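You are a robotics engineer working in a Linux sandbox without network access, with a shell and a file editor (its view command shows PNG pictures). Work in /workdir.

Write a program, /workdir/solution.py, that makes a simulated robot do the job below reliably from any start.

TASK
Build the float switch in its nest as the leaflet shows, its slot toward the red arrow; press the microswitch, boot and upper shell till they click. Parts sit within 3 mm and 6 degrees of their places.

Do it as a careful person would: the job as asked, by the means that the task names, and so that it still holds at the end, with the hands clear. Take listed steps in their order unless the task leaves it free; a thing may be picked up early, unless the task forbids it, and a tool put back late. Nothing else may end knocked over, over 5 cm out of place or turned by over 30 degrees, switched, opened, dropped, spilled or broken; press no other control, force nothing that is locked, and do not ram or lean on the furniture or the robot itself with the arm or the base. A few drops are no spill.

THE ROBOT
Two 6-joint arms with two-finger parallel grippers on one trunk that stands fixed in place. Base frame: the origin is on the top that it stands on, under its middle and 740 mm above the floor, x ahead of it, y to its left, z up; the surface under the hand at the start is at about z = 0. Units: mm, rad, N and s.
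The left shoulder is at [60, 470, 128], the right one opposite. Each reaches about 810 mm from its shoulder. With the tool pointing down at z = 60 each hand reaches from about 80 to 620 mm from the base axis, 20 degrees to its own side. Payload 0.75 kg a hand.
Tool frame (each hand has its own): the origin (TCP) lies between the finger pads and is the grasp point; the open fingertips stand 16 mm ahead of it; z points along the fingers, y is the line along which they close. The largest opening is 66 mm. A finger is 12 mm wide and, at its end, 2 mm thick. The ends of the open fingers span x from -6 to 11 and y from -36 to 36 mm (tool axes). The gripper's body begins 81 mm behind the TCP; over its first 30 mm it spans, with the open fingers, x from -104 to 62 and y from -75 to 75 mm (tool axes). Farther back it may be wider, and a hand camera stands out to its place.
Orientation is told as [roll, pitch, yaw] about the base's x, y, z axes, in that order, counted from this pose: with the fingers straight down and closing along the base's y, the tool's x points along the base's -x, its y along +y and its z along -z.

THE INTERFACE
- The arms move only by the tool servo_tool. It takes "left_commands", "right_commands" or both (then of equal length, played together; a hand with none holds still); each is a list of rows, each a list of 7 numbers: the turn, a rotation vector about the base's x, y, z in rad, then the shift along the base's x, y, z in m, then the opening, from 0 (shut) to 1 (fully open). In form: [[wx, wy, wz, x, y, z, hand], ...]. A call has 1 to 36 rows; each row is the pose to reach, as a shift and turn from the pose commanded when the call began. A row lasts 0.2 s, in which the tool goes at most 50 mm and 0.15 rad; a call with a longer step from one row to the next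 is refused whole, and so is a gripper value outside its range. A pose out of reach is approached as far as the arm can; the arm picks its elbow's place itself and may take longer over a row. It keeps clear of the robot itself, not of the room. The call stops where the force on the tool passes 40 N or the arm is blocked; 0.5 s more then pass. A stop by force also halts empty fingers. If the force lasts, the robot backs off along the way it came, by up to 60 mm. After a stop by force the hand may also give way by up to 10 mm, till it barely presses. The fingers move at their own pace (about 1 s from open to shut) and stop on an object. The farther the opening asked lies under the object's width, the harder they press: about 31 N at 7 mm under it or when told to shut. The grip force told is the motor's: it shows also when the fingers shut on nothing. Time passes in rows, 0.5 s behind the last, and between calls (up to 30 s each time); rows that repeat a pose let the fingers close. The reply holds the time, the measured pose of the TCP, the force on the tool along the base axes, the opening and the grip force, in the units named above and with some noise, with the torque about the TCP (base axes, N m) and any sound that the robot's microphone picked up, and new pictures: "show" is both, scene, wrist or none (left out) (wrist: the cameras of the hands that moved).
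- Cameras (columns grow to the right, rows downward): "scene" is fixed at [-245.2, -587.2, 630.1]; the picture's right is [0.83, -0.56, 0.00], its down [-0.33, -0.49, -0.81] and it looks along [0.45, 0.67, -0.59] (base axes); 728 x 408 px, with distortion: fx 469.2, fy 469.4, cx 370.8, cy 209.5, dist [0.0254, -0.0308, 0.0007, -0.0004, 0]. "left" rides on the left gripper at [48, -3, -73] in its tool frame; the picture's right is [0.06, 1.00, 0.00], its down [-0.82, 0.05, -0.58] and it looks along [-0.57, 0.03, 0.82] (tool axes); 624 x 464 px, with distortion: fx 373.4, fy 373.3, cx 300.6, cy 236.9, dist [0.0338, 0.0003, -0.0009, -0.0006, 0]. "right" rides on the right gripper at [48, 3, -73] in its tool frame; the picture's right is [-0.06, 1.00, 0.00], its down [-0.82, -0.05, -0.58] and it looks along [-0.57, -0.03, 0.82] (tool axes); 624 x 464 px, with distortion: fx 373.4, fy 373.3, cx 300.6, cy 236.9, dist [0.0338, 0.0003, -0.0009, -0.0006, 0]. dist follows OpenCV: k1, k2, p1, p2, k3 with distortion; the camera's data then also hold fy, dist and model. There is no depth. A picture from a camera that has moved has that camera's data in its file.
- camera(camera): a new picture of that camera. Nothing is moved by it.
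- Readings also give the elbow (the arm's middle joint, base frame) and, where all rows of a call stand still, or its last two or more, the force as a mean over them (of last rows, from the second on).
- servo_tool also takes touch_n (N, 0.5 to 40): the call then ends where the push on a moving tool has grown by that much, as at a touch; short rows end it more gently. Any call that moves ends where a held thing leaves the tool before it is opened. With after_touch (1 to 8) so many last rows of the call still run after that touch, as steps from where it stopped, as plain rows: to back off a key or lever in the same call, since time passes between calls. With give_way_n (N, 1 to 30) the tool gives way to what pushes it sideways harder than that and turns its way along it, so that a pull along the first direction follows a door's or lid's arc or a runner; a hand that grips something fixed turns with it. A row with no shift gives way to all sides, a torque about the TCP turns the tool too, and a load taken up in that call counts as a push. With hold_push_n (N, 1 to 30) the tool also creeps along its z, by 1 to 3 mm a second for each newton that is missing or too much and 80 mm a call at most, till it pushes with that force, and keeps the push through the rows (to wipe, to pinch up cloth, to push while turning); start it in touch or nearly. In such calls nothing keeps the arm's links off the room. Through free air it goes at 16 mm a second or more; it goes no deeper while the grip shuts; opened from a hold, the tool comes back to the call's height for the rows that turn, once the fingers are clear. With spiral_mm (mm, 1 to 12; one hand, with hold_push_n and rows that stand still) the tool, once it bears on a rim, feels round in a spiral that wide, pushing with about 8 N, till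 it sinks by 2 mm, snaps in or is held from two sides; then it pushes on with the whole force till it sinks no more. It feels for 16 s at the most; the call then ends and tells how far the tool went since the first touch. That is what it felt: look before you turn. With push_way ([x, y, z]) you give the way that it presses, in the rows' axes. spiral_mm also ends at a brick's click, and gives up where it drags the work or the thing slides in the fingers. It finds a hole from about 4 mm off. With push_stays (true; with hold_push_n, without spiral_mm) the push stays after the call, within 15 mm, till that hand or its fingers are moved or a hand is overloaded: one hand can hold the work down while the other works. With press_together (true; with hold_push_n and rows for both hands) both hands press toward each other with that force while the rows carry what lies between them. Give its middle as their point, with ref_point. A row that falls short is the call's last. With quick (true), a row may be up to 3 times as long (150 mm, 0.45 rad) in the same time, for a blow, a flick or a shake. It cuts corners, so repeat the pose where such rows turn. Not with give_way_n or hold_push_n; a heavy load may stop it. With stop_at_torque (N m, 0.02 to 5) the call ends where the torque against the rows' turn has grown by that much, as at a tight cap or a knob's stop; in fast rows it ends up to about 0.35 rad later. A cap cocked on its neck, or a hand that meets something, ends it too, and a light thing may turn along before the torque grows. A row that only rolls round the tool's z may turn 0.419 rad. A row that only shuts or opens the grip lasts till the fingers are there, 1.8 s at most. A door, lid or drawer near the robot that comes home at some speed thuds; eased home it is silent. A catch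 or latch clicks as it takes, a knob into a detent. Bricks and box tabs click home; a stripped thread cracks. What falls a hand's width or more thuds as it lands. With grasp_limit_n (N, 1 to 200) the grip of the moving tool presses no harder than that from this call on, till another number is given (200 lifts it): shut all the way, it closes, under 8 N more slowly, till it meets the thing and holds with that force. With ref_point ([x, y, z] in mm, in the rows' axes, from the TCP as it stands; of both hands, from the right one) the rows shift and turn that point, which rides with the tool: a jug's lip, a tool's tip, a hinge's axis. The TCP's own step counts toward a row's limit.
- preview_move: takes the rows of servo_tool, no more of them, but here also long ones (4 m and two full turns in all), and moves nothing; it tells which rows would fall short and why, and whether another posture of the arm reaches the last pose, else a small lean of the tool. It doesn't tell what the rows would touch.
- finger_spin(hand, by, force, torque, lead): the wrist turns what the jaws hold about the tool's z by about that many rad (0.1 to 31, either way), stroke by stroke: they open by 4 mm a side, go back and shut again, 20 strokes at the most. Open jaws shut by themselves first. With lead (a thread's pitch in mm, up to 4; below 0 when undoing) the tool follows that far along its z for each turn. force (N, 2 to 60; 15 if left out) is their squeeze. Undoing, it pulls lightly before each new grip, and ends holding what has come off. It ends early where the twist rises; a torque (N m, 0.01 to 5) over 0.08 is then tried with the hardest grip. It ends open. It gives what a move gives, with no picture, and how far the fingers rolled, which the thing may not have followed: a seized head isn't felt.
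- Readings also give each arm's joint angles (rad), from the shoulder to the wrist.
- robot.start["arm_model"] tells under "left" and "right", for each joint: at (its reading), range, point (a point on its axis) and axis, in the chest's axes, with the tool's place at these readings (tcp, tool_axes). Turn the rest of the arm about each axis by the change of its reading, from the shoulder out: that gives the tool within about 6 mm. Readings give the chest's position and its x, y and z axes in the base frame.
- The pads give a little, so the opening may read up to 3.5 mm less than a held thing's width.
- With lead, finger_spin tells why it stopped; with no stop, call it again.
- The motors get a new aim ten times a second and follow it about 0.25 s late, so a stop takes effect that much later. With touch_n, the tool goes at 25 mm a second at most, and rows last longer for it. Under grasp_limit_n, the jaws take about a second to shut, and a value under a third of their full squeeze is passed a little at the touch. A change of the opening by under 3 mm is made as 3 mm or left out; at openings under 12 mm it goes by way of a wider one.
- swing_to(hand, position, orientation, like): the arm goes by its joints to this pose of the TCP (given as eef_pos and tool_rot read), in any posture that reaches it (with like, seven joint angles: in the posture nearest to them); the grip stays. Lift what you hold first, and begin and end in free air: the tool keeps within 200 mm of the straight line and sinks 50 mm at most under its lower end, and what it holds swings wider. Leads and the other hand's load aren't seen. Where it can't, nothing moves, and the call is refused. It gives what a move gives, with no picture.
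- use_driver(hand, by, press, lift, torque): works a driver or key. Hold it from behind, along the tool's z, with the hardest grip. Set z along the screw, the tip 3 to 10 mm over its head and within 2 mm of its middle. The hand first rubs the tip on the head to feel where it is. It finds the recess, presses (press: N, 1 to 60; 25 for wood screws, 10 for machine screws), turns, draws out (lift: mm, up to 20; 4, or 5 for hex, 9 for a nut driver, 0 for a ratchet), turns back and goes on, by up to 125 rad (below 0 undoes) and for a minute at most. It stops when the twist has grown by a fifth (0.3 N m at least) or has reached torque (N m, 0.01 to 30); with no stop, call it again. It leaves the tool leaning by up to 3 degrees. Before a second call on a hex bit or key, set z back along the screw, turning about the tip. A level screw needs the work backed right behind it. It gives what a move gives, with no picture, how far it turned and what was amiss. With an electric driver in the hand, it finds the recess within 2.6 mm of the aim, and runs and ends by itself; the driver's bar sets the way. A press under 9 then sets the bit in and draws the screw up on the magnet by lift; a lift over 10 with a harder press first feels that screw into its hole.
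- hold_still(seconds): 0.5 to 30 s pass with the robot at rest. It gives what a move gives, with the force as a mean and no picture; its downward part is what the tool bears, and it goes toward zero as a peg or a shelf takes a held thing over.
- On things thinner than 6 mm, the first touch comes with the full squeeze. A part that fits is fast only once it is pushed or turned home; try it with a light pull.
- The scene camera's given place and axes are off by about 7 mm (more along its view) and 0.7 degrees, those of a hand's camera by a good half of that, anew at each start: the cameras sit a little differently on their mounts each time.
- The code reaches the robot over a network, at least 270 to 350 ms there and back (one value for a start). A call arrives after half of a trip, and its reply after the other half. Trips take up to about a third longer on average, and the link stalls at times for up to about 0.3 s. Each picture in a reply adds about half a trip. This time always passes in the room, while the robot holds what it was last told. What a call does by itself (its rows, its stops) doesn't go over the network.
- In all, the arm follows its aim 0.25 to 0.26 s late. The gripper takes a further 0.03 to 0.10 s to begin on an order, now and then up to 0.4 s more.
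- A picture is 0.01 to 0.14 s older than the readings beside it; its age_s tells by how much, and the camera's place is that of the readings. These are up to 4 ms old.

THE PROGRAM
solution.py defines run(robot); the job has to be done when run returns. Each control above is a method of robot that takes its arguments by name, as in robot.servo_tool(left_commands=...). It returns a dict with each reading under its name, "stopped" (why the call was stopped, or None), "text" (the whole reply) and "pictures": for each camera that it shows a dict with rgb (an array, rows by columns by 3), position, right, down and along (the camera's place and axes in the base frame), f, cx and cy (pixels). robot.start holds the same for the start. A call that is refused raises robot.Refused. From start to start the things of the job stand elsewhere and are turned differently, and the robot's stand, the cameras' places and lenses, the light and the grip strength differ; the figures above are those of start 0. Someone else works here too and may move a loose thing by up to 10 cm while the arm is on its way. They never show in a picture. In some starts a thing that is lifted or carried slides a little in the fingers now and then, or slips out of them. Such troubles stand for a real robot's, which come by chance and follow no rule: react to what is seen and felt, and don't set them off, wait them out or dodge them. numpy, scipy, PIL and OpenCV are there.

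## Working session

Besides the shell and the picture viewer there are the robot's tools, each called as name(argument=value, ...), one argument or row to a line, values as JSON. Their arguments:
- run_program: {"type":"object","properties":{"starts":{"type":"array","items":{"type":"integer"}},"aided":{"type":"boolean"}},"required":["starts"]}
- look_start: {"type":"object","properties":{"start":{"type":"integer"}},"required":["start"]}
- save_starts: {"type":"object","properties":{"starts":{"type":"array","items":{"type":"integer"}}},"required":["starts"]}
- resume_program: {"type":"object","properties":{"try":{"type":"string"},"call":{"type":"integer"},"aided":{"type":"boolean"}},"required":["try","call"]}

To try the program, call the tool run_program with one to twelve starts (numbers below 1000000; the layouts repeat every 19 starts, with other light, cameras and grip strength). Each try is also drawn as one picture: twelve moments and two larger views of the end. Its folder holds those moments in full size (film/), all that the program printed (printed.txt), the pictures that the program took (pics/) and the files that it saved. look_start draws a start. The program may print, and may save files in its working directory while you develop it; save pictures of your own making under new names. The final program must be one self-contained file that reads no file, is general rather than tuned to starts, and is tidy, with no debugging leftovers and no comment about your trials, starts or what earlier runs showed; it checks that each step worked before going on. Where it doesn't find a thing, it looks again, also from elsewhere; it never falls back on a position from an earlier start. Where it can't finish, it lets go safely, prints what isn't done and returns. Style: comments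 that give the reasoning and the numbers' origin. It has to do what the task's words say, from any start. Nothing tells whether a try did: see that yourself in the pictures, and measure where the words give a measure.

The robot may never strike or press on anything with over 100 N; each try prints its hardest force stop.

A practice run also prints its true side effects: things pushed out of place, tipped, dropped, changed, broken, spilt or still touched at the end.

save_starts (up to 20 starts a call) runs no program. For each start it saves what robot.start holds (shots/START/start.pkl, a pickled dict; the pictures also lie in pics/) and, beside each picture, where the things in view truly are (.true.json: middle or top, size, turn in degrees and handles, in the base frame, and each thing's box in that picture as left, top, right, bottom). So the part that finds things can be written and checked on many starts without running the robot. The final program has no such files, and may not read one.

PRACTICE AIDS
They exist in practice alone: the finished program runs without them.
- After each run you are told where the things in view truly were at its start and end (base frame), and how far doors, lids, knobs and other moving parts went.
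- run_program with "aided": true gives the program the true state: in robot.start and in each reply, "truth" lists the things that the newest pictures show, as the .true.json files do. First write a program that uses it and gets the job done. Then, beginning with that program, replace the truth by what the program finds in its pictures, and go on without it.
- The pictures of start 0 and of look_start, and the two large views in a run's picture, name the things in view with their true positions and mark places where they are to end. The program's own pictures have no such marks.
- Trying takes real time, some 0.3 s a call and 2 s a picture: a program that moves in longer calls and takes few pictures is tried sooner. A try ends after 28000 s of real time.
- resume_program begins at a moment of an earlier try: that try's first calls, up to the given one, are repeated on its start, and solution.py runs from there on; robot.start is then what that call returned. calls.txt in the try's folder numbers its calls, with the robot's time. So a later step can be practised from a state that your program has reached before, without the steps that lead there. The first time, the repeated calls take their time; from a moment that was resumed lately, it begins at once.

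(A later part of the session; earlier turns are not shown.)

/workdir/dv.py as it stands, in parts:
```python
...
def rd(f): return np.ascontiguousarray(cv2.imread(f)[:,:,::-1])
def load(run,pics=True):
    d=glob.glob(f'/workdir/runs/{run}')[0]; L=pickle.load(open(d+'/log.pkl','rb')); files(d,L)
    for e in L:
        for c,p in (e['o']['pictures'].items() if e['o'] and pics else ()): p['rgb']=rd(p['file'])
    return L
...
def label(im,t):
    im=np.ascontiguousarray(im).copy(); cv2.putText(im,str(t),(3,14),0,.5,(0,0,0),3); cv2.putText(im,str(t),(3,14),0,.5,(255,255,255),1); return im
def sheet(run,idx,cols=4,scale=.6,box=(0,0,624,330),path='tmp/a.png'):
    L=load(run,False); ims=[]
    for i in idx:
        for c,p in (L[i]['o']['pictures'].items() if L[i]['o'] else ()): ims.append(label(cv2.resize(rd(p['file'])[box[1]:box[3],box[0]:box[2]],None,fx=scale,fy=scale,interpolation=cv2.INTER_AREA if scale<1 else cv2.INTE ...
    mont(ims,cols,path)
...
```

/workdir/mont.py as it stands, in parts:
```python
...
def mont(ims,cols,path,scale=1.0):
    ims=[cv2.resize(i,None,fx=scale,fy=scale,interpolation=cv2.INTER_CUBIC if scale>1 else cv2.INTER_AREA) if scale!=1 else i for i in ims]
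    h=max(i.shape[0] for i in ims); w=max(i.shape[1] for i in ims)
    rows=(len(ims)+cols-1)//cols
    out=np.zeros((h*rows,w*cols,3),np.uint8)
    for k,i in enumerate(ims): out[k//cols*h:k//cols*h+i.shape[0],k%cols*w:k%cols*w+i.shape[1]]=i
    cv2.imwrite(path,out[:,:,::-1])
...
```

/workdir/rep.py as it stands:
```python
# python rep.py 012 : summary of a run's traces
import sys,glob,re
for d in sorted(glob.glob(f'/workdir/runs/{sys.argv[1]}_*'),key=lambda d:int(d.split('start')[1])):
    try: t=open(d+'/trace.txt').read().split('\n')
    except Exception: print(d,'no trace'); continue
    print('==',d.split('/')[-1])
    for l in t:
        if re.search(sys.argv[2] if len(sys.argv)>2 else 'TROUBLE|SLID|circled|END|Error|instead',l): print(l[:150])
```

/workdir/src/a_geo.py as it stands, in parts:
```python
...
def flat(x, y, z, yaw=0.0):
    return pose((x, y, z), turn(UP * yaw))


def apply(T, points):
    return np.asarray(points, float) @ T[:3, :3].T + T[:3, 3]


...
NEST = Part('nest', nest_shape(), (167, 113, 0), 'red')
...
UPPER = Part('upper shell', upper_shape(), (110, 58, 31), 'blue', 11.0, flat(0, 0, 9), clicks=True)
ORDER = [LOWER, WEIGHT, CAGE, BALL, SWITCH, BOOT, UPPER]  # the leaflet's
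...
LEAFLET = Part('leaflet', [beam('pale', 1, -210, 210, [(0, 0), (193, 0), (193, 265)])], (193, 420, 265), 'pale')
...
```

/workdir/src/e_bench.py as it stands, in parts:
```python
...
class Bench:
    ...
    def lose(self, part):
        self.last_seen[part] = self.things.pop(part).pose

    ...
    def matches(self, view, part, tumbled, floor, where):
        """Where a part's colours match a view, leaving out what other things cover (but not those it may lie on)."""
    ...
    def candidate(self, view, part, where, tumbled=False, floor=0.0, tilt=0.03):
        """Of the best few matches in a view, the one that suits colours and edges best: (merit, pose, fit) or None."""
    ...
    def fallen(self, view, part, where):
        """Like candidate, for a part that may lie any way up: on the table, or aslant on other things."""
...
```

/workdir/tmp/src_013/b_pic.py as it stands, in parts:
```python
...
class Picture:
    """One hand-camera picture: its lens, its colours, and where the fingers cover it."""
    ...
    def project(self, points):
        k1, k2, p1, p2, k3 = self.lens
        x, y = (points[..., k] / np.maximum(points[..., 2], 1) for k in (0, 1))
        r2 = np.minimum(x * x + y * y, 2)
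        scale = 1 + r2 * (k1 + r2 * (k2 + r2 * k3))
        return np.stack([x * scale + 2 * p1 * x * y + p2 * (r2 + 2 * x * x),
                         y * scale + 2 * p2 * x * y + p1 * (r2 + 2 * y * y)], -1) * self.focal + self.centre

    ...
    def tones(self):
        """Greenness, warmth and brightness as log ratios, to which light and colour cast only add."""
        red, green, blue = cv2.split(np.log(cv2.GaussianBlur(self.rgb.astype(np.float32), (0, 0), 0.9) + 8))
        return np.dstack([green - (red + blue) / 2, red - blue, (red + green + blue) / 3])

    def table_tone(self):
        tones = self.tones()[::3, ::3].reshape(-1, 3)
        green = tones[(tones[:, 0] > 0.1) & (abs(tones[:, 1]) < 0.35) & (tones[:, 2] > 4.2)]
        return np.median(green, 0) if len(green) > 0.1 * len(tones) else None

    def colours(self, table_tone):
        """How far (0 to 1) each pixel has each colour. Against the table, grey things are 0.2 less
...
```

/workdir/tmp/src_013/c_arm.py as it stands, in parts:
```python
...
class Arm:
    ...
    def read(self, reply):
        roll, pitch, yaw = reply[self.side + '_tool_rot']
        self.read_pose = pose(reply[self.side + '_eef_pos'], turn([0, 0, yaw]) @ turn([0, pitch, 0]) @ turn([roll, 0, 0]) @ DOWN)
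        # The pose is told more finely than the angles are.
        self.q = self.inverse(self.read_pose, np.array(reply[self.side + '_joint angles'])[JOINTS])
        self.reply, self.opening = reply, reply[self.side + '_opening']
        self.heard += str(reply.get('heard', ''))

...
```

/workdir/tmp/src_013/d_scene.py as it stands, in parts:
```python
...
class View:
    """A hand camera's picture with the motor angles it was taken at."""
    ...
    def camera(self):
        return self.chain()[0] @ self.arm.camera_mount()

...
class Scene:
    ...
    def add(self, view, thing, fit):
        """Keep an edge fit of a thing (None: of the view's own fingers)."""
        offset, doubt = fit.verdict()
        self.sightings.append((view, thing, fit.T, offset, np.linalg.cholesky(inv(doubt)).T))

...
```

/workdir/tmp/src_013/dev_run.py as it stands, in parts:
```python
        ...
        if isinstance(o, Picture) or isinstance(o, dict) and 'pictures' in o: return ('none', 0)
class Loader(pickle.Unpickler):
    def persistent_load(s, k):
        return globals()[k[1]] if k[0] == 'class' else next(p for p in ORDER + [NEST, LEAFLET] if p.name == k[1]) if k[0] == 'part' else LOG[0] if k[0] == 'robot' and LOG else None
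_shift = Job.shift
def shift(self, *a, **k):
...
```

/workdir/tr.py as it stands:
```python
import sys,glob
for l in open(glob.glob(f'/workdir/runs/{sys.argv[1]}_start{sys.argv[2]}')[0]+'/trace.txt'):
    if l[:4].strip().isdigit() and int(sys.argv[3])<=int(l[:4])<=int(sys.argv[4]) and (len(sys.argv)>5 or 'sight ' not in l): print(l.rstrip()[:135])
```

```bash
cd /workdir; cp solution.py tmp/solution_014.py; python rep.py 014 'TROUBLE|SLID|circled|END|Error|instead|roll|on top|dragged|ball in cage' | cut -c1-140; cat ballpos.py ev.py
```

```text
== 014_start1
  39     instead (0.43, 0.7, array([-0. , -0. ,  3.9, -0.2, -0.8,  0. ]))
  73    circled [ 0.3 -0.3 -0.2  1.5  1.4  9.6] [-10.6 -26.1  -5.6] 
  92    circled [-0.  -0.1 -0.3  1.1  1.   3.1] [-1.1 -3.8 -0.3] 
 111     ball in cage 0.055 0.82 -0.2 1.0
 111     ball in cage 0.055 0.82 -0.2 1.0
 154     ball in cage 0.07 0.91 -1.2 -2.0
 165    circled [-0.1  0.2 -0.1  0.4  1.3  1.7] [ 0.1  1.2 -1.4] 
 172     ball in cage 0.075 0.92 -1.1 -2.0
 190 END cpu 117 clock 614.8 pics 115
== 014_start5
  58     instead (0.68, 0.69, array([ 0. ,  0.1, -2.9,  1.5, -1. ,  0. ]))
  64 TROUBLE the left arm stopped short: stopped in row 6 (left hand): the held thing left the tool; the commanded pose is now the measured 
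  67     instead (0.58, 0.72, array([-99.6,  43.2, -99.6,  -2.1,  31.9,   9. ]))
  87     load 0.89 0.7 [ 0.   3.  -0.   1.2  0.   1.1] [ 0.   3.  -0.   1.2  0.   1. ] SLID
 139     ball in cage 0.061 0.91 0.3 2.0
 139     ball in cage 0.061 0.91 0.3 2.0
 165     instead (0.4, 0.65, array([-0. ,  0. , -0.4,  1.3,  1.5, -0. ]))
 179     ball in cage 0.049 0.85 -0.7 -2.0
 195     ball in cage 0.052 0.83 -0.8 -2.0
 202 TROUBLE the right arm stopped short: stopped in row 20 (right hand): the held thing left the tool; the commanded pose is now the measur
 205     instead (0.4, 0.97, array([  8. ,  15.9, -13. ,  12.6, -29. ,   8.1]))
 224 END cpu 111 clock 714.9 pics 139
== 014_start6
  39     instead None
  39 TROUBLE the lower shell is not to be seen where it was
  40     instead (0.38, 0.69, array([-0. , -0. ,  2.9, 56.6, 69.8, -0. ]))
 108     ball in cage 0.052 0.89 0.2 1.0
 108     ball in cage 0.052 0.89 0.2 1.0
 152     ball in cage 0.056 0.94 -0.8 -2.0
 169     ball in cage 0.063 0.89 -0.1 -1.0
 175 TROUBLE the right arm stopped short: stopped in row 7 (right hand): the held thing left the tool; the commanded pose is now the measure
 197 END cpu 109 clock 645.6 pics 116
== 014_start8
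  40     instead (0.35, 0.57, array([ 0. , -0. , -5.1,  0.6,  1.6,  0. ]))
  73     instead (0.66, 0.68, array([ 0. , -0. ,  5.8,  0. ,  1.5, -0. ]))
  84     instead (0.67, 0.68, array([-0. ,  0. , -3.9, -1.2,  0.5, -0. ]))
  86     instead (0.58, 0.67, array([ 0. , -0. , -3.8,  0.6, -1.6, -0. ]))
 158     ball in cage 0.053 0.87 -1.2 -2.0
 158     ball in cage 0.053 0.87 -1.2 -2.0
 203     ball in cage 0.062 0.97 -1.0 -1.0
 221     ball in cage 0.061 0.91 -0.9 -1.0
 244 END cpu 114 clock 795.0 pics 142
== 014_start11
  72     instead (0.51, 0.65, array([-0. ,  0. , -4.2, -0. , -0. ,  0.1]))
 127     ball in cage 0.056 0.93 0.2 1.0
 127     ball in cage 0.056 0.93 0.2 1.0
 174     ball in cage 0.064 0.84 -0.6 -1.0
 191     ball in cage 0.066 0.84 -0.7 -1.0
 196    on top [ 1.   0.3 -0.7  1.8  3.6  1.2] [ 3.9 -4.5  9.5]
 198    dragged [ 1.2  1.2 -0.8 -3.2  6.3  0. ] [-2.8  4.6 13.9]
 200     instead (0.24, 0.65, array([  0. ,  -0. ,  26.6,   8.4, -32.9,  -0. ]))
 201     instead (0.73, 0.99, array([  0. ,  -0. ,  26.6,   8.4, -30.6,  -0. ]))
 221 END cpu 96 clock 721.5 pics 127
== 014_start16
  85    circled [-0.   0.1  0.1  0.7 -0.2 -0.2] [-0.5  0.4 -2.8] 
 118     ball in cage 0.064 0.91 0.4 2.0
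 118     ball in cage 0.064 0.91 0.4 2.0
 145    circled [ 0.  -0.   0.1  1.   1.8  3.9] [ -4.9 -11.6  -2.4] 
 151     ball in cage 0.048 0.79 5.7 5.0
 154    roll [ 0.2 -0.2 -0.2  1.6  0.8  2.5] [ -4.8 -10.3  -1.8]
 155    roll [ 0.2  0.1 -0.1 -0.4  0.1  3.6] [ -5.7 -12.4  -2.9]
 156    roll [ 0.1  0.  -0.1  0.3  0.4 -0.3] [ 2.1  5.3 -1.3]
 157     ball in cage 0.048 0.78 1.0 -0.0
 177     ball in cage 0.055 0.82 1.0 -0.0
 194 END cpu 112 clock 588.6 pics 115
== 014_start17
  39     instead (0.4, 0.71, array([  0. ,   0. ,  -1.9,  74.9, -48. ,   0. ]))
  39 TROUBLE the lower shell lies elsewhere than was thought
  67     instead (0.59, 0.62, array([-0. , -0. , -2.7, -0.6,  0.4, -0. ]))
  73 TROUBLE the left arm stopped short: stopped in row 9 (left hand): the held thing left the tool; the commanded pose is now the measured 
  76     instead (0.43, 0.71, array([ 54.7, -72.3,  20.2, -26.9,  27.6,  18. ]))
  77     instead (0.7, 0.85, array([ -8.3,  97.7,  69.4, -17.7,  -1.5,  -9. ]))
  77 TROUBLE the weight lies elsewhere than was thought
 128     load 0.74 0.8 [-0.   1.2  0.1  0.1 -0.   4.5] [ 0.   1.2  0.1  0.2 -0.   4.5] SLID
 129     load 0.74 0.83 [ 0.  -0.2  0.1 -0.  -0.   4.9] [ 0.  -0.2  0.   0.1 -0.   4.7] SLID
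 130     load 0.73 0.84 [ 0.  -0.2  0.1  0.  -0.   4.7] [ 0.  -0.2  0.   0.1 -0.   4.6] SLID
 158     ball in cage 0.047 0.85 0.6 2.0
 158     ball in cage 0.047 0.85 0.6 2.0
 201     ball in cage 0.032 0.37 7.8 7.0
 221     ball in cage 0.05 0.88 -0.2 -1.0
 238 END cpu 108 clock 757.6 pics 138
== 014_start18
  57     instead (0.6, 0.62, array([ 0. ,  0. , -2.1,  2.2, -2. , -0. ]))
  96     ball in cage 0.059 0.81 1.3 3.0
  96     ball in cage 0.059 0.81 1.3 3.0
 140     ball in cage 0.049 0.88 0.9 1.0
 160     ball in cage 0.077 0.9 0.2 -1.0
 166 TROUBLE the right arm stopped short: stopped in row 8 (right hand): the held thing left the tool; the commanded pose is now the measure
 171     ball in cage 0.087 0.9 1.2 1.0
 191 END cpu 105 clock 606.5 pics 119
== 014_start19
  86     load 0.8 0.79 [-0.   0.7 -0.1  0.2  0.   4.3] [-0.   0.7 -0.   0.2  0.   4.3] SLID
  87     load 0.79 0.8 [-0.   0.9 -0.1  0.2  0.   4.3] [-0.   0.8 -0.   0.2  0.   4.3] SLID
  88     load 0.81 0.8 [ 0.   2.  -0.1  1.  -0.   3.7] [ 0.   2.  -0.   0.8 -0.   4.2] SLID
  89     load 0.87 0.8 [-0.   1.1 -0.1  0.5  0.   4.1] [-0.   1.1 -0.   0.4  0.   4.2] SLID
  90     load 0.82 0.71 [-0.   1.4 -0.1  0.6  0.   4. ] [ 0.   1.4 -0.   0.5  0.   4.2] SLID
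  91     load 0.84 0.68 [-0.   1.4 -0.1  0.6  0.   4. ] [-0.   1.4 -0.   0.5  0.   4.2] SLID
  92     load 0.82 0.68 [ 0.   1.5 -0.1  0.7  0.   4. ] [ 0.   1.5 -0.   0.6  0.   4.2] SLID
 108     ball in cage 0.059 0.88 0.0 2.0
 108     ball in cage 0.059 0.88 0.0 2.0
 151     ball in cage 0.056 0.93 -0.9 -2.0
 180     ball in cage 0.06 0.89 -1.2 -2.0
 186 TROUBLE the right arm stopped short: stopped in row 7 (right hand): the held thing left the tool; the commanded pose is now the measure
 213 END cpu 89 clock 630.1 pics 128
== 014_start21
 105     ball in cage 0.062 0.85 0.7 2.0
 105     ball in cage 0.062 0.85 0.7 2.0
 150     ball in cage 0.06 0.9 -0.2 -1.0
 166    circled [ 0.1 -0.  -0.1  0.3  1.1  1.5] [5.1 9.7 1.2] 
 173     ball in cage 0.021 0.32 7.7 7.0
 191 END cpu 103 clock 606.6 pics 114
== 014_start28
 115     ball in cage 0.055 0.88 0.4 2.0
 115     ball in cage 0.055 0.88 0.4 2.0
 143     ball in cage 0.042 0.33 4.0 3.0
 146    roll [-0.3 -0.1  0.3  1.3 -0.4  2.2] [  6.5 -12.4   5.2]
 147    roll [-0.2 -0.1  0.1  0.9  1.3  3. ] [-5.4 10.6 -2.8]
 148    roll [ 0.2  0.   0.  -0.6  1.4 -2.1] [-0.1 -0.6 -1.8]
 149     ball in cage 0.058 0.84 -3.6 -2.0
 152    roll [-0.3 -0.4 -0.1  0.4 -2.3  2. ] [ 1.8 -2.3  3.5]
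 153    roll [-0.4 -0.3 -0.2  0.4 -1.1  2.8] [-0.3 -0.6  0.2]
 154    roll [ 0.  -0.1  0.4  0.4 -0.2  2.5] [-6.7 11.4 -4. ]
 155     ball in cage 0.054 0.85 0.5 2.0
 187     ball in cage 0.073 0.86 -0.5 -1.0
 206 END cpu 94 clock 643.7 pics 123
== 014_start30
  67     instead (0.54, 0.68, array([-0. ,  0. , -4.1,  0.3, -0.5,  0. ]))
 122     ball in cage 0.064 0.93 -0.8 -1.0
 122     ball in cage 0.064 0.93 -0.8 -1.0
 136     instead (0.67, 0.91, array([ -0. ,   0. , -12.9,  31.1,  40. ,   0. ]))
 136 TROUBLE the microswitch lies elsewhere than was thought
 168     ball in cage 0.073 0.96 -1.3 -2.0
 185     ball in cage 0.075 0.95 -1.2 -2.0
 190    on top [ 1.   0.1 -0.7  1.8  2.8  0.6] [ 3.3 -5.   8.9]
 192    dragged [ 0.1 -0.2 -0.1  1.  -0.8 -6.1] [-4.1 -2.  -0.7]
 194     instead None
 195     instead None
 196     instead None
 213 TROUBLE the upper shell is not to be seen
 214     instead None
 215     instead None
 216     instead None
 235 TROUBLE the upper shell is not to be seen
 236     instead None
 237     instead None
 238     instead None
 261    on top [ 0.9  0.6 -0.5  2.   3.   3. ] [ 7.6 -3.8 18.8]
 263    dragged [ 1.8  1.1 -0.9 -2.3  9.7  2.3] [-5.5  7.2 19. ]
 265     instead None
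 266     instead (0.72, 0.99, array([-0. ,  0. , -3.7, -9.9, 19.9, -0. ]))
 288 END cpu 100 clock 898.5 pics 183
from dv import *
for d in sorted(glob.glob(f'/workdir/runs/{sys.argv[1]}_*'),key=lambda d:int(d.split('start')[1])):
    L=load(d.split('/')[-1],False); out=[]; last=None
    for e in L:
        t=truth(e['o']) if e['o'] and e['o']['pictures'] else {}
        if BALL in t and CAGE in t:
            d3=np.array(t[BALL]['centre'])-t[CAGE]['centre']
            if norm(d3[:2])<10 and d3[2]<18 and (d3[1],d3[2])!=last: out.append(f"{e['i']}{e['tag'][:7]}:{d3[1]:.0f}"+(f"@{d3[2]:.0f}" if d3[2]>3 else '')); last=(d3[1],d3[2])
    print(d.split('/')[-1],' '.join(out))
# perturbation events from an aided run: jumps of loose things, slides in the hand
from dv import *
for d in sorted(glob.glob(f'/workdir/runs/{sys.argv[1]}_*'),key=lambda d:int(d.split('start')[1])):
    L=load(d.split('/')[-1],False); last={}; rel={}; tag={}; out=[]
    for e in L:
        o=e['o']
        if not o: continue
        if o.get('stopped'): out.append(f"{e['i']} t{o['clock']:.0f} [{e['tag']}] STOP {o['stopped'][:70]}")
        if o.get('heard') and o['heard']!='snap': out.append(f"{e['i']} [{e['tag']}] heard {o['heard']}")
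        if not o['pictures']: continue
        for p,a in truth(o).items():
            c=np.array(a['centre']); side=next((s for s in ('left','right') if o[s+'_grip_force']>5 and norm(c-o[s+'_eef_pos'])<45 and p.name in e['tag']),None)
            if side:
                r,pi,y=o[side+'_tool_rot']; T=pose(o[side+'_eef_pos'],turn([0,0,y])@turn([0,pi,0])@turn([r,0,0])@DOWN); q=apply(inv(T),c)
                if p in rel and abs(q-rel[p])[2]>3.5 and e['tag']==tag.get(p): out.append(f"{e['i']} t{o['clock']:.0f} [{e['tag']}] slide {p.name} {q-rel[p]} tilt {a['tilt']} open {o[side+'_opening']}")
                rel[p]=q; tag[p]=e['tag']; last.pop(p,None)
            else:
                if p in last and norm(c-last[p])>(4 if p is not BALL else 8): out.append(f"{e['i']} t{o['clock']:.0f} [{e['tag']}] moved {p.name} {last[p]} -> {c} tilt {a['tilt']}")
                last[p]=c; rel.pop(p,None)
    print('==',d.split('/')[-1]); print('\n'.join(out))
```

View /workdir/runs/014_start30/film.png

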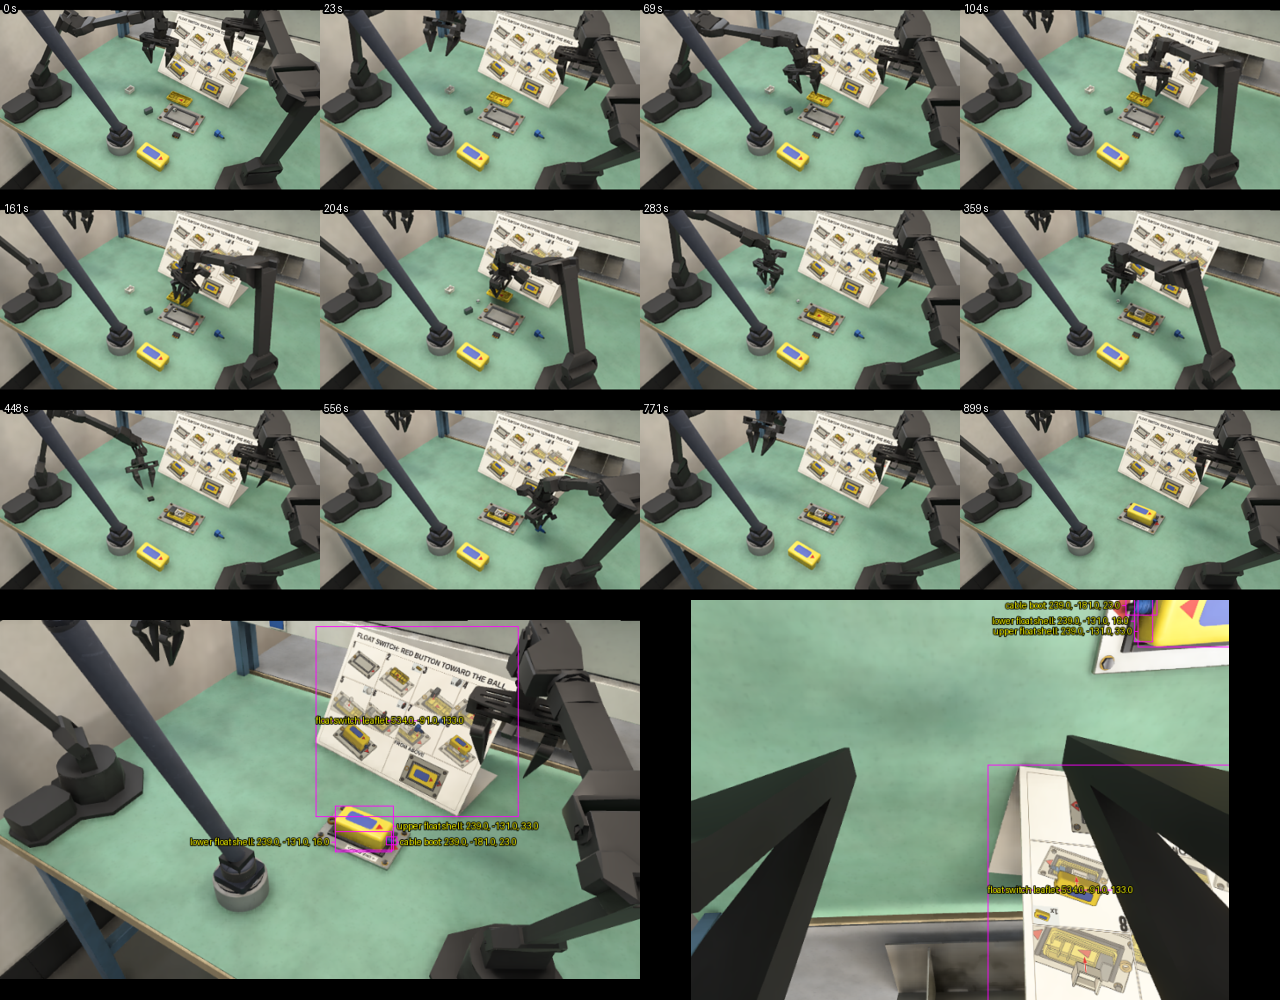

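```bash
cd /workdir && python ballpos.py 014; python ev.py 014 | cut -c1-170; python - <<'E'
from dv import *
sheet('014_start30',range(186,262),cols=8,scale=.3,box=(0,0,624,464),path='tmp/a.png')
ims=[]
for r,i in (('014_start17',201),('014_start21',173),('014_start28',143),('014_start28',149),('014_start16',157),('014_start16',177)):
    L=load(r,False)
    for c,p in L[i]['o']['pictures'].items(): ims.append(label(rd(p['file'])[:330],f'{r} {i}'))
mont(ims,2,'tmp/b.png')
E
```

```text
014_start1 106in ball:0@9 107in ball:1@10 108in ball:-1@11 109in ball:0@10 111in ball:0 172in boot:1
014_start5 135in ball:1@10 136in ball:-2@13 137in ball:0@10 139in ball:0
014_start6 106in ball:0@10 108in ball:0 169in boot:-1
014_start8 154in ball:0@9 155in ball:1@10 158in ball:1 221in boot:0
014_start11 125in ball:0@10 127in ball:0 174in micr:1 191in boot:0
014_start16 116in ball:0@9 118in ball:0 151in micr:-6 157in micr:-2 177in boot:-3
014_start17 156in ball:0@9 158in ball:0 221in boot:-1
014_start18 94in ball:0@8 96in ball:0 140in micr:-1 152in boot:0
014_start19 105in ball:-1@11 106in ball:0@10 108in ball:0 180in boot:-1 212in uppe:0
014_start21 101in ball:2@11 102in ball:1@10 105in ball:0 182in uppe:-1 190in uppe:0
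014_start28 110in ball:1@10 111in ball:0@10 113in ball:0@9 115in ball:0 149in micr:4 155in micr:0 187in boot:-1
014_start30 119in ball:1@9 122in ball:1 185in boot:0
== 014_start1

== 014_start5
64 t238 [in weight] STOP stopped in row 6 (left hand): the held thing left the tool; the comman
202 t655 [in upper shell] STOP stopped in row 20 (right hand): the held thing left the tool; the comm
== 014_start6
39 t168 [pick lower shell] moved lower shell [348. 206.   8.] -> [406. 274.   8.] tilt 0
175 t590 [pick upper shell] STOP stopped in row 7 (right hand): the held thing left the tool; the comma
== 014_start8

== 014_start11
200 t664 [find upper shell] moved upper shell [  10. -135.   16.] -> [ 162. -326.   16.] tilt 0
== 014_start16

== 014_start17
39 t163 [pick lower shell] moved lower shell [213. 216.   8.] -> [287. 169.   8.] tilt 0
73 t259 [in weight] STOP stopped in row 9 (left hand): the held thing left the tool; the comman
== 014_start18
166 t541 [pick upper shell] STOP stopped in row 8 (right hand): the held thing left the tool; the comma
== 014_start19
186 t566 [pick upper shell] STOP stopped in row 7 (right hand): the held thing left the tool; the comma
== 014_start21

== 014_start28

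== 014_start30
136 t444 [pick microswitch] moved microswitch [241.   4.   6.] -> [274.  43.   6.] tilt 90
194 t622 [find upper shell] moved upper shell [  10. -135.   16.] -> [  37. -166.   16.] tilt 0
265 t841 [find upper shell] moved upper shell [  37. -166.   16.] -> [ 144. -279.   16.] tilt 0
```

View /workdir/tmp/a.png

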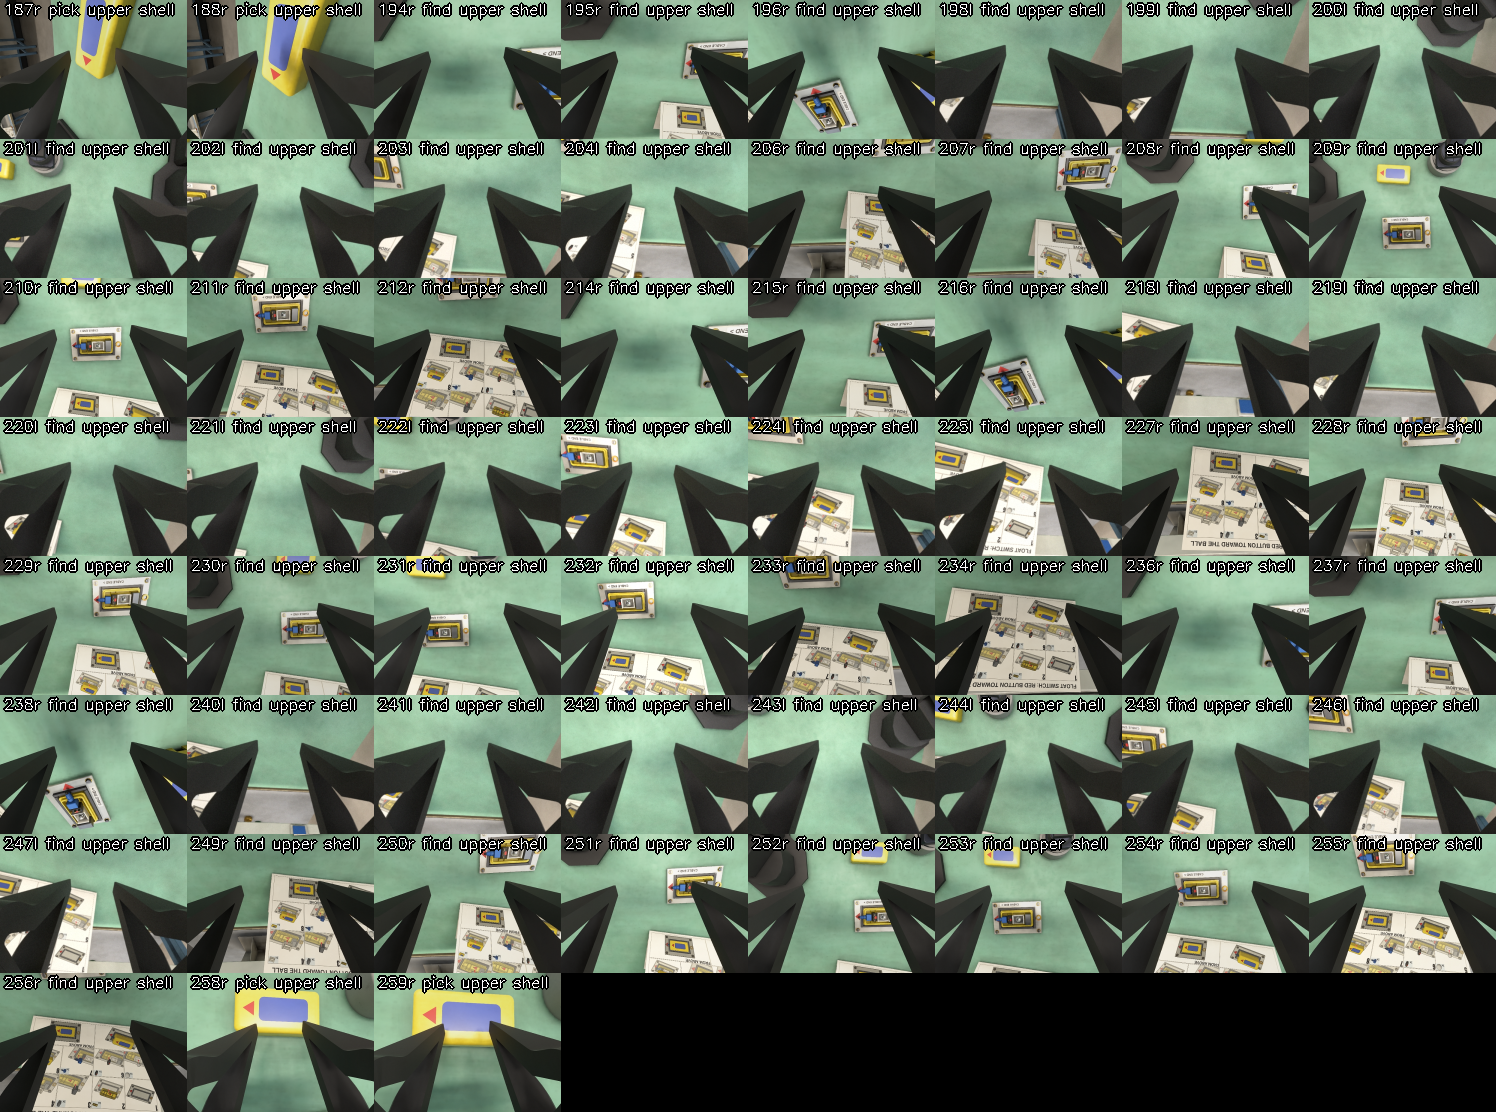

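View /workdir/tmp/b.png

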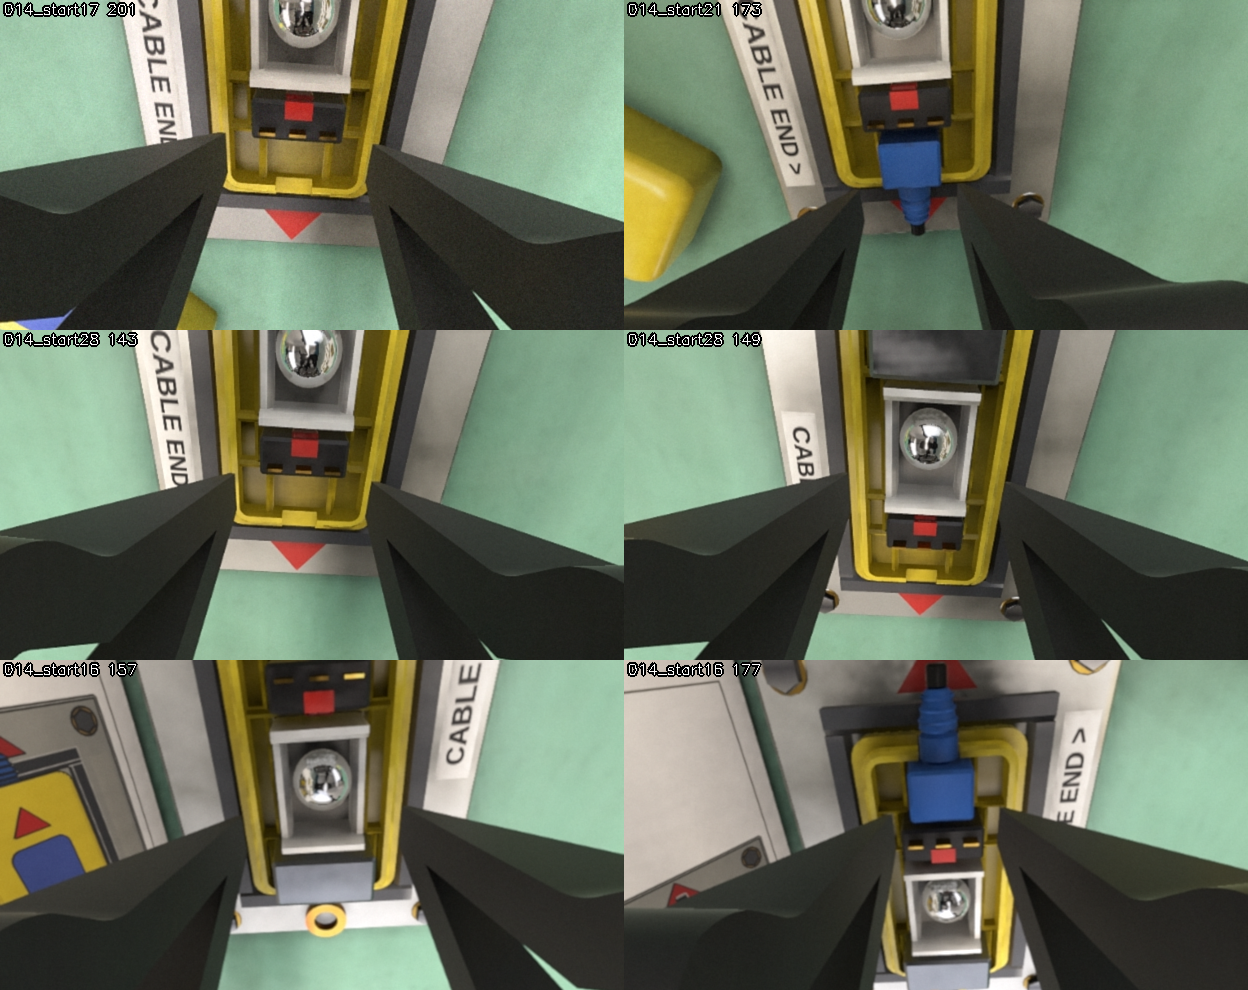

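```bash
cd /workdir && ls runs/014_start30/state_*; python tr.py 014 30 186 262 | cut -c1-200; cat > st.py <<'E'
# load a saved job state and make Views from logged pictures
from dv import *
def state(run,call):
    fs=sorted(glob.glob(f'/workdir/runs/{run}/state_*.pkl'),key=lambda f:int(f.split('_')[-2]))
    f=[f for f in fs if int(f.split('_')[-2])<=call][-1]
    return Loader(open(f,'rb')).load()
def view_at(job,L,i):
    o=L[i]['o']; side=[c for c in o['pictures'] if c!='scene'][0]
    p=o['pictures'][side]; p['rgb']=rd(p['file'])
    h=next(h for h in job.hands if h.side==side); h.read(o); return View(h)
E
python - <<'E'
from st import *
job=state('014_start30',186); L=load('014_start30',False); B=job.bench; B.lose(UPPER)
for i in (201,209,210,231,252,253):
    v=view_at(job,L,i)
    m=B.matches(v,UPPER,True,0,B.on_table)
    c=B.candidate(v,UPPER,B.on_table,True)
    f=B.fallen(v,UPPER,B.on_table)
    print(i,[(round(s,2),T[:3,3]) for s,T in m[:2]], c and (round(c[0],2),round(c[2].score,2),c[1][:3,3]), f and (round(f[0],2),round(f[2].score,2),f[1][:3,3]))
E
```

```text
runs/014_start30/state_110_352.9.pkl
runs/014_start30/state_122_387.3.pkl
runs/014_start30/state_134_433.0.pkl
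runs/014_start30/state_136_444.2.pkl
runs/014_start30/state_149_481.8.pkl
runs/014_start30/state_168_540.6.pkl
runs/014_start30/state_185_579.1.pkl
runs/014_start30/state_257_806.5.pkl
runs/014_start30/state_266_843.7.pkl
runs/014_start30/state_38_125.9.pkl
runs/014_start30/state_50_187.2.pkl
runs/014_start30/state_66_231.9.pkl
runs/014_start30/state_81_268.7.pkl
runs/014_start30/state_94_305.9.pkl
 187     locate upper shell 0.99 0.71 [ 0.3  0.1 -0.2 -0.5  1.   0.7]
 187    off [  0.6   0.1  -0.2 -36.5  10.6 -32. ]
 190    on top [ 1.   0.1 -0.7  1.8  2.8  0.6] [ 3.3 -5.   8.9]
 192    dragged [ 0.1 -0.2 -0.1  1.  -0.8 -6.1] [-4.1 -2.  -0.7]
 194     locate upper shell 0.0 0.97 [0.  0.  0.  1.2 1.9 0.4]
 194     instead None
 195     locate upper shell 0.0 1.0 [-0.   0.   0.8  1.7 -0.2  0.4]
 195     instead None
 196     locate upper shell 0.03 0.84 [ 0.  -0.  -1.7  0.3  7.7  2.2]
 196     instead None
 196     in place cage 0.87 0.92 [ 0.2  0.   0.7  0.2 -0.2  0.3]
 213 TROUBLE the upper shell is not to be seen
 214     locate upper shell 0.03 0.97 [-0.   0.   8.   5.   2.   1.1]
 214     instead None
 215     locate upper shell 0.0 1.0 [ 0.  -0.  -0.8 -1.9  2.9 -0.8]
 215     instead None
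 216     locate upper shell 0.03 0.84 [ 0.  -0.  -0.4  1.7  8.2  0.7]
 216     instead None
 216     in place cage 0.89 0.93 [ 0.1 -0.   0.5  0.1 -0.3  0.2]
 235 TROUBLE the upper shell is not to be seen
 236     locate upper shell 0.01 0.96 [ 0.   0.  -1.   3.4 -1.9  1.1]
 236     instead None
 237     locate upper shell 0.0 1.0 [ 0.   0.   0.  -0.  -0.7  0. ]
 237     instead None
 238     locate upper shell 0.03 0.85 [ 0.  -0.   2.7  2.3  4.7  3. ]
 238     instead None
 238     in place cage 0.89 0.92 [ 0.1  0.   0.5  0.  -0.6  0.1]
 257   found upper shell 0.37 0.93 [  32.1 -167.6    0. ] [0. 0. 1.] [] []
 257 MOVE upper shell right [ 150. -300.   -0.] tilt 40 cost 2.7 at [  34.1 -167.5   -0. ]
 258     locate upper shell 0.98 0.8 [ 0.1  0.1  0.1 -0.3 -0.1  0.2]
 258    off [ -0.3   0.1  -0.1 -30.9   7.9 -38. ]
 261    on top [ 0.9  0.6 -0.5  2.   3.   3. ] [ 7.6 -3.8 18.8]Traceback (most recent call last):
  File "<stdin>", line 2, in <module>
  File "/workdir/st.py", line 6, in state
    return Loader(open(f,'rb')).load()
           ^^^^^^
NameError: name 'Loader' is not defined
```

```bash
cd /workdir && python - <<'E'
s=open('st.py').read().replace("def state(","""class Loader(pickle.Unpickler):
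    def persistent_load(s, k):
        return globals()[k[1]] if k[0] == 'class' else next(p for p in ORDER + [NEST, LEAFLET] if p.name == k[1]) if k[0] == 'part' else None
def state(""",1); open('st.py','w').write(s)
E
python - <<'E'
from st import *
job=state('014_start30',186); L=load('014_start30',False); B=job.bench; B.lose(UPPER)
for i in (201,209,210,231,252,253):
    v=view_at(job,L,i)
    m=B.matches(v,UPPER,True,0,B.on_table)
    c=B.candidate(v,UPPER,B.on_table,True)
    f=B.fallen(v,UPPER,B.on_table)
    print(i,[(round(s,2),T[:3,3]) for s,T in m[:2]], c and (round(c[0],2),round(c[2].score,2),c[1][:3,3]), f and (round(f[0],2),round(f[2].score,2),f[1][:3,3]))
E
```

```text
201 [] None None
209 [] None None
210 [] None None
231 [(0.34, array([  36.7, -167.6,    0. ])), (0.32, array([  34.4, -167.6,    0. ]))] (0.33, 0.97, array([  36.7, -167.6,    0. ])) (0.33, 0.97, array([  36.7, -167.6,    0. ]))
252 [(0.31, array([  36.7, -167.6,    0. ])), (0.29, array([  34.4, -167.6,    0. ]))] (0.3, 0.96, array([  36.7, -167.6,    0. ])) (0.3, 0.96, array([  36.7, -167.6,    0. ]))
253 [(0.35, array([  34.4, -167.6,    0. ])), (0.33, array([  34.4, -167.6,    0. ]))] (0.34, 0.97, array([  34.4, -167.6,    0. ])) (0.34, 0.97, array([  34.4, -167.6,    0. ]))
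```

```bash
cd /workdir && python - <<'E'
from st import *
job=state('014_start30',186); L=load('014_start30',False); B=job.bench; B.lose(UPPER)
ims=[]
for i in (209,253,258):
    v=view_at(job,L,i); c=v.colours()
    ims+=[v.picture.rgb[:232]]+[label(np.dstack([(c[k][:232]*255).astype(np.uint8)]*3),k) for k in ('blue','yellow')]
    T=inv(v.camera())@flat(36,-167,0,-1.6); px=v.picture.project(apply(T,[[-6,0,31],[-6,22,31]])).astype(int)
    print(i,v.table_tone.round(2).tolist(),[(v.picture.tones()[b,a]-v.table_tone).round(2).tolist() for a,b in px if b>=0],[v.picture.rgb[b,a] for a,b in px])
mont(ims,3,'tmp/a.png')
E
```

```text
209 [0.20000000298023224, -0.03999999910593033, 5.099999904632568] [[-0.33000001311302185, -0.2800000011920929, 0.10999999940395355], [-0.019999999552965164, 0.4099999964237213, 0.25999999046325684]] [array([154, 160, 215], dtype=uint8), array([235, 233, 160], dtype=uint8)]
253 [0.20000000298023224, -0.03999999910593033, 5.090000152587891] [[-0.3400000035762787, -0.3400000035762787, 0.05000000074505806], [0.03999999910593033, 0.5600000023841858, 0.20999999344348907]] [array([139, 147, 207], dtype=uint8), array([230, 226, 131], dtype=uint8)]
258 [0.20000000298023224, -0.029999999329447746, 5.059999942779541] [[-0.3499999940395355, -0.4000000059604645, 0.07999999821186066], [0.07000000029802322, 0.6000000238418579, 0.25]] [array([136, 146, 213], dtype=uint8), array([238, 234, 130], dtype=uint8)]
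```

View /workdir/tmp/a.png

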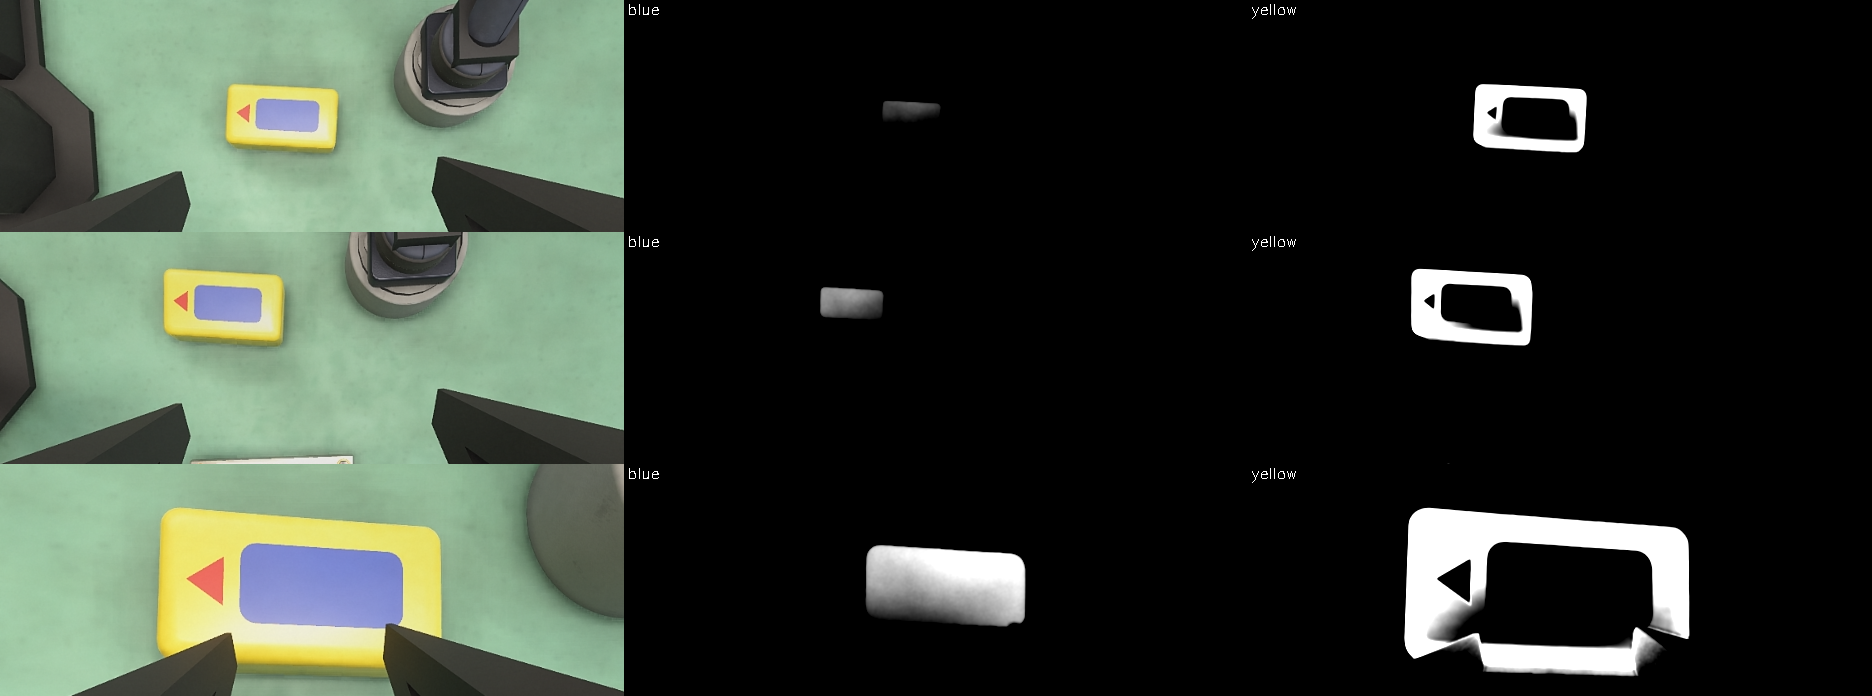

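```bash
cd /workdir && cat > tones.py <<'E'
from dv import *
pts={'upper shell':{'label':[[-6,0,31],[-25,8,31],[12,-8,31]],'ytop':[[-6,19,31],[-6,-19,31],[-42,0,31]],'utri':[[35,0,31]]},
 'lower shell':{'lfloor':[[-38,0,4],[22,8,4]],'ltri':[[-10,0,4]]},'boot':{'boot':[[0,0,22],[3,5,22]]},'weight':{'weight':[[0,0,24],[3,10,24],[-3,-10,24]]},
 'cage':{'cage':[[0,0,3],[18.3,0,22]]},'microswitch':{},'nest':{'plate':[[-74,25,0],[74,-30,0]],'ntri':[[70,0,0]]}}
out={}
for d in sorted(glob.glob('/workdir/runs/01[0124]_*')):
    try: L=load(d.split('/')[-1],False)
    except Exception: continue
    tone={}
    for e in L:
        if not e['o'] or not e['o']['pictures']: continue
        side=[c for c in e['o']['pictures'] if c!='scene']
        if len(side)!=1 or not e.get('fits'): continue
        p=e['o']['pictures'][side[0]]; p['rgb']=rd(p['file']); P=Picture(p); t=P.table_tone(); tone[side[0]]=t if t is not None else tone.get(side[0])
        if tone[side[0]] is None: continue
        if e['tag'].startswith(('in ','put ')) or e['i']<38: continue
        tn=P.tones()-tone[side[0]]; done=set()
        for n,T,s in sorted(e['fits'],key=lambda f:-f[2]):
            if s<.75 or n in done or n not in pts or n not in e['tag'] and n!='nest' or T[2,3]<105: continue
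            done.add(n)
            for k,v in pts[n].items():
                for a,b in P.project(apply(T,v)).astype(int):
                    if 3<a<620 and 3<b<190: out.setdefault(k,[]).append([*tn[b,a],int(d.split('start')[1]),e['i']])
        p['rgb']=None
pickle.dump(out,open('tmp/tones.pkl','wb'))
np.set_printoptions(precision=2)
for k,v in out.items():
    v=np.array(v); print(k,len(v),*[f"{n}{np.percentile(v[:,j],[0,3,10,50,90,97,100])}" for j,n in enumerate('gwb')])
E
python tones.py
```

```text
lfloor 48 g[-0.08 -0.08 -0.06  0.09  0.31  0.34  0.37] w[0.33 0.43 0.52 0.91 1.4  1.48 1.53] b[-0.67 -0.64 -0.55  0.01  0.33  0.35  0.44]
ltri 45 g[-0.75 -0.75 -0.73 -0.69 -0.47 -0.45 -0.44] w[0.69 0.7  0.73 1.29 1.43 1.46 1.49] b[-1.03 -0.98 -0.93 -0.76  0.02  0.11  0.14]
weight 187 g[-0.23 -0.22 -0.21 -0.2  -0.16  0.03  0.07] w[-0.11 -0.05  0.02  0.06  0.11  0.15  0.19] b[-1.32 -1.26 -1.05 -0.32  0.41  0.47  0.49]
cage 270 g[-0.21 -0.21 -0.2  -0.19 -0.18 -0.16 -0.09] w[-0.    0.01  0.1   0.15  0.19  0.21  0.34] b[-1.2  -0.88 -0.55 -0.05  0.36  0.53  0.62]
boot 81 g[-0.25 -0.25 -0.24 -0.23 -0.22 -0.21 -0.19] w[-0.98 -0.91 -0.89 -0.78 -0.59 -0.57 -0.56] b[-0.64 -0.6  -0.56 -0.42 -0.02  0.01  0.03]
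label 201 g[-0.43 -0.42 -0.41 -0.39 -0.31 -0.29 -0.27] w[-0.72 -0.68 -0.64 -0.54 -0.18 -0.11 -0.08] b[-0.86 -0.81 -0.66 -0.3   0.28  0.36  0.45]
ytop 140 g[-0.14  0.03  0.07  0.27  0.33  0.34  0.36] w[0.18 0.58 0.73 1.25 1.42 1.44 1.52] b[-0.62 -0.56 -0.41 -0.08  0.3   0.35  0.49]
utri 93 g[-0.77 -0.73 -0.71 -0.63 -0.54 -0.51 -0.1 ] w[0.27 0.85 0.9  1.1  1.32 1.41 1.46] b[-1.28 -1.13 -0.92 -0.48 -0.16 -0.11 -0.08]
```

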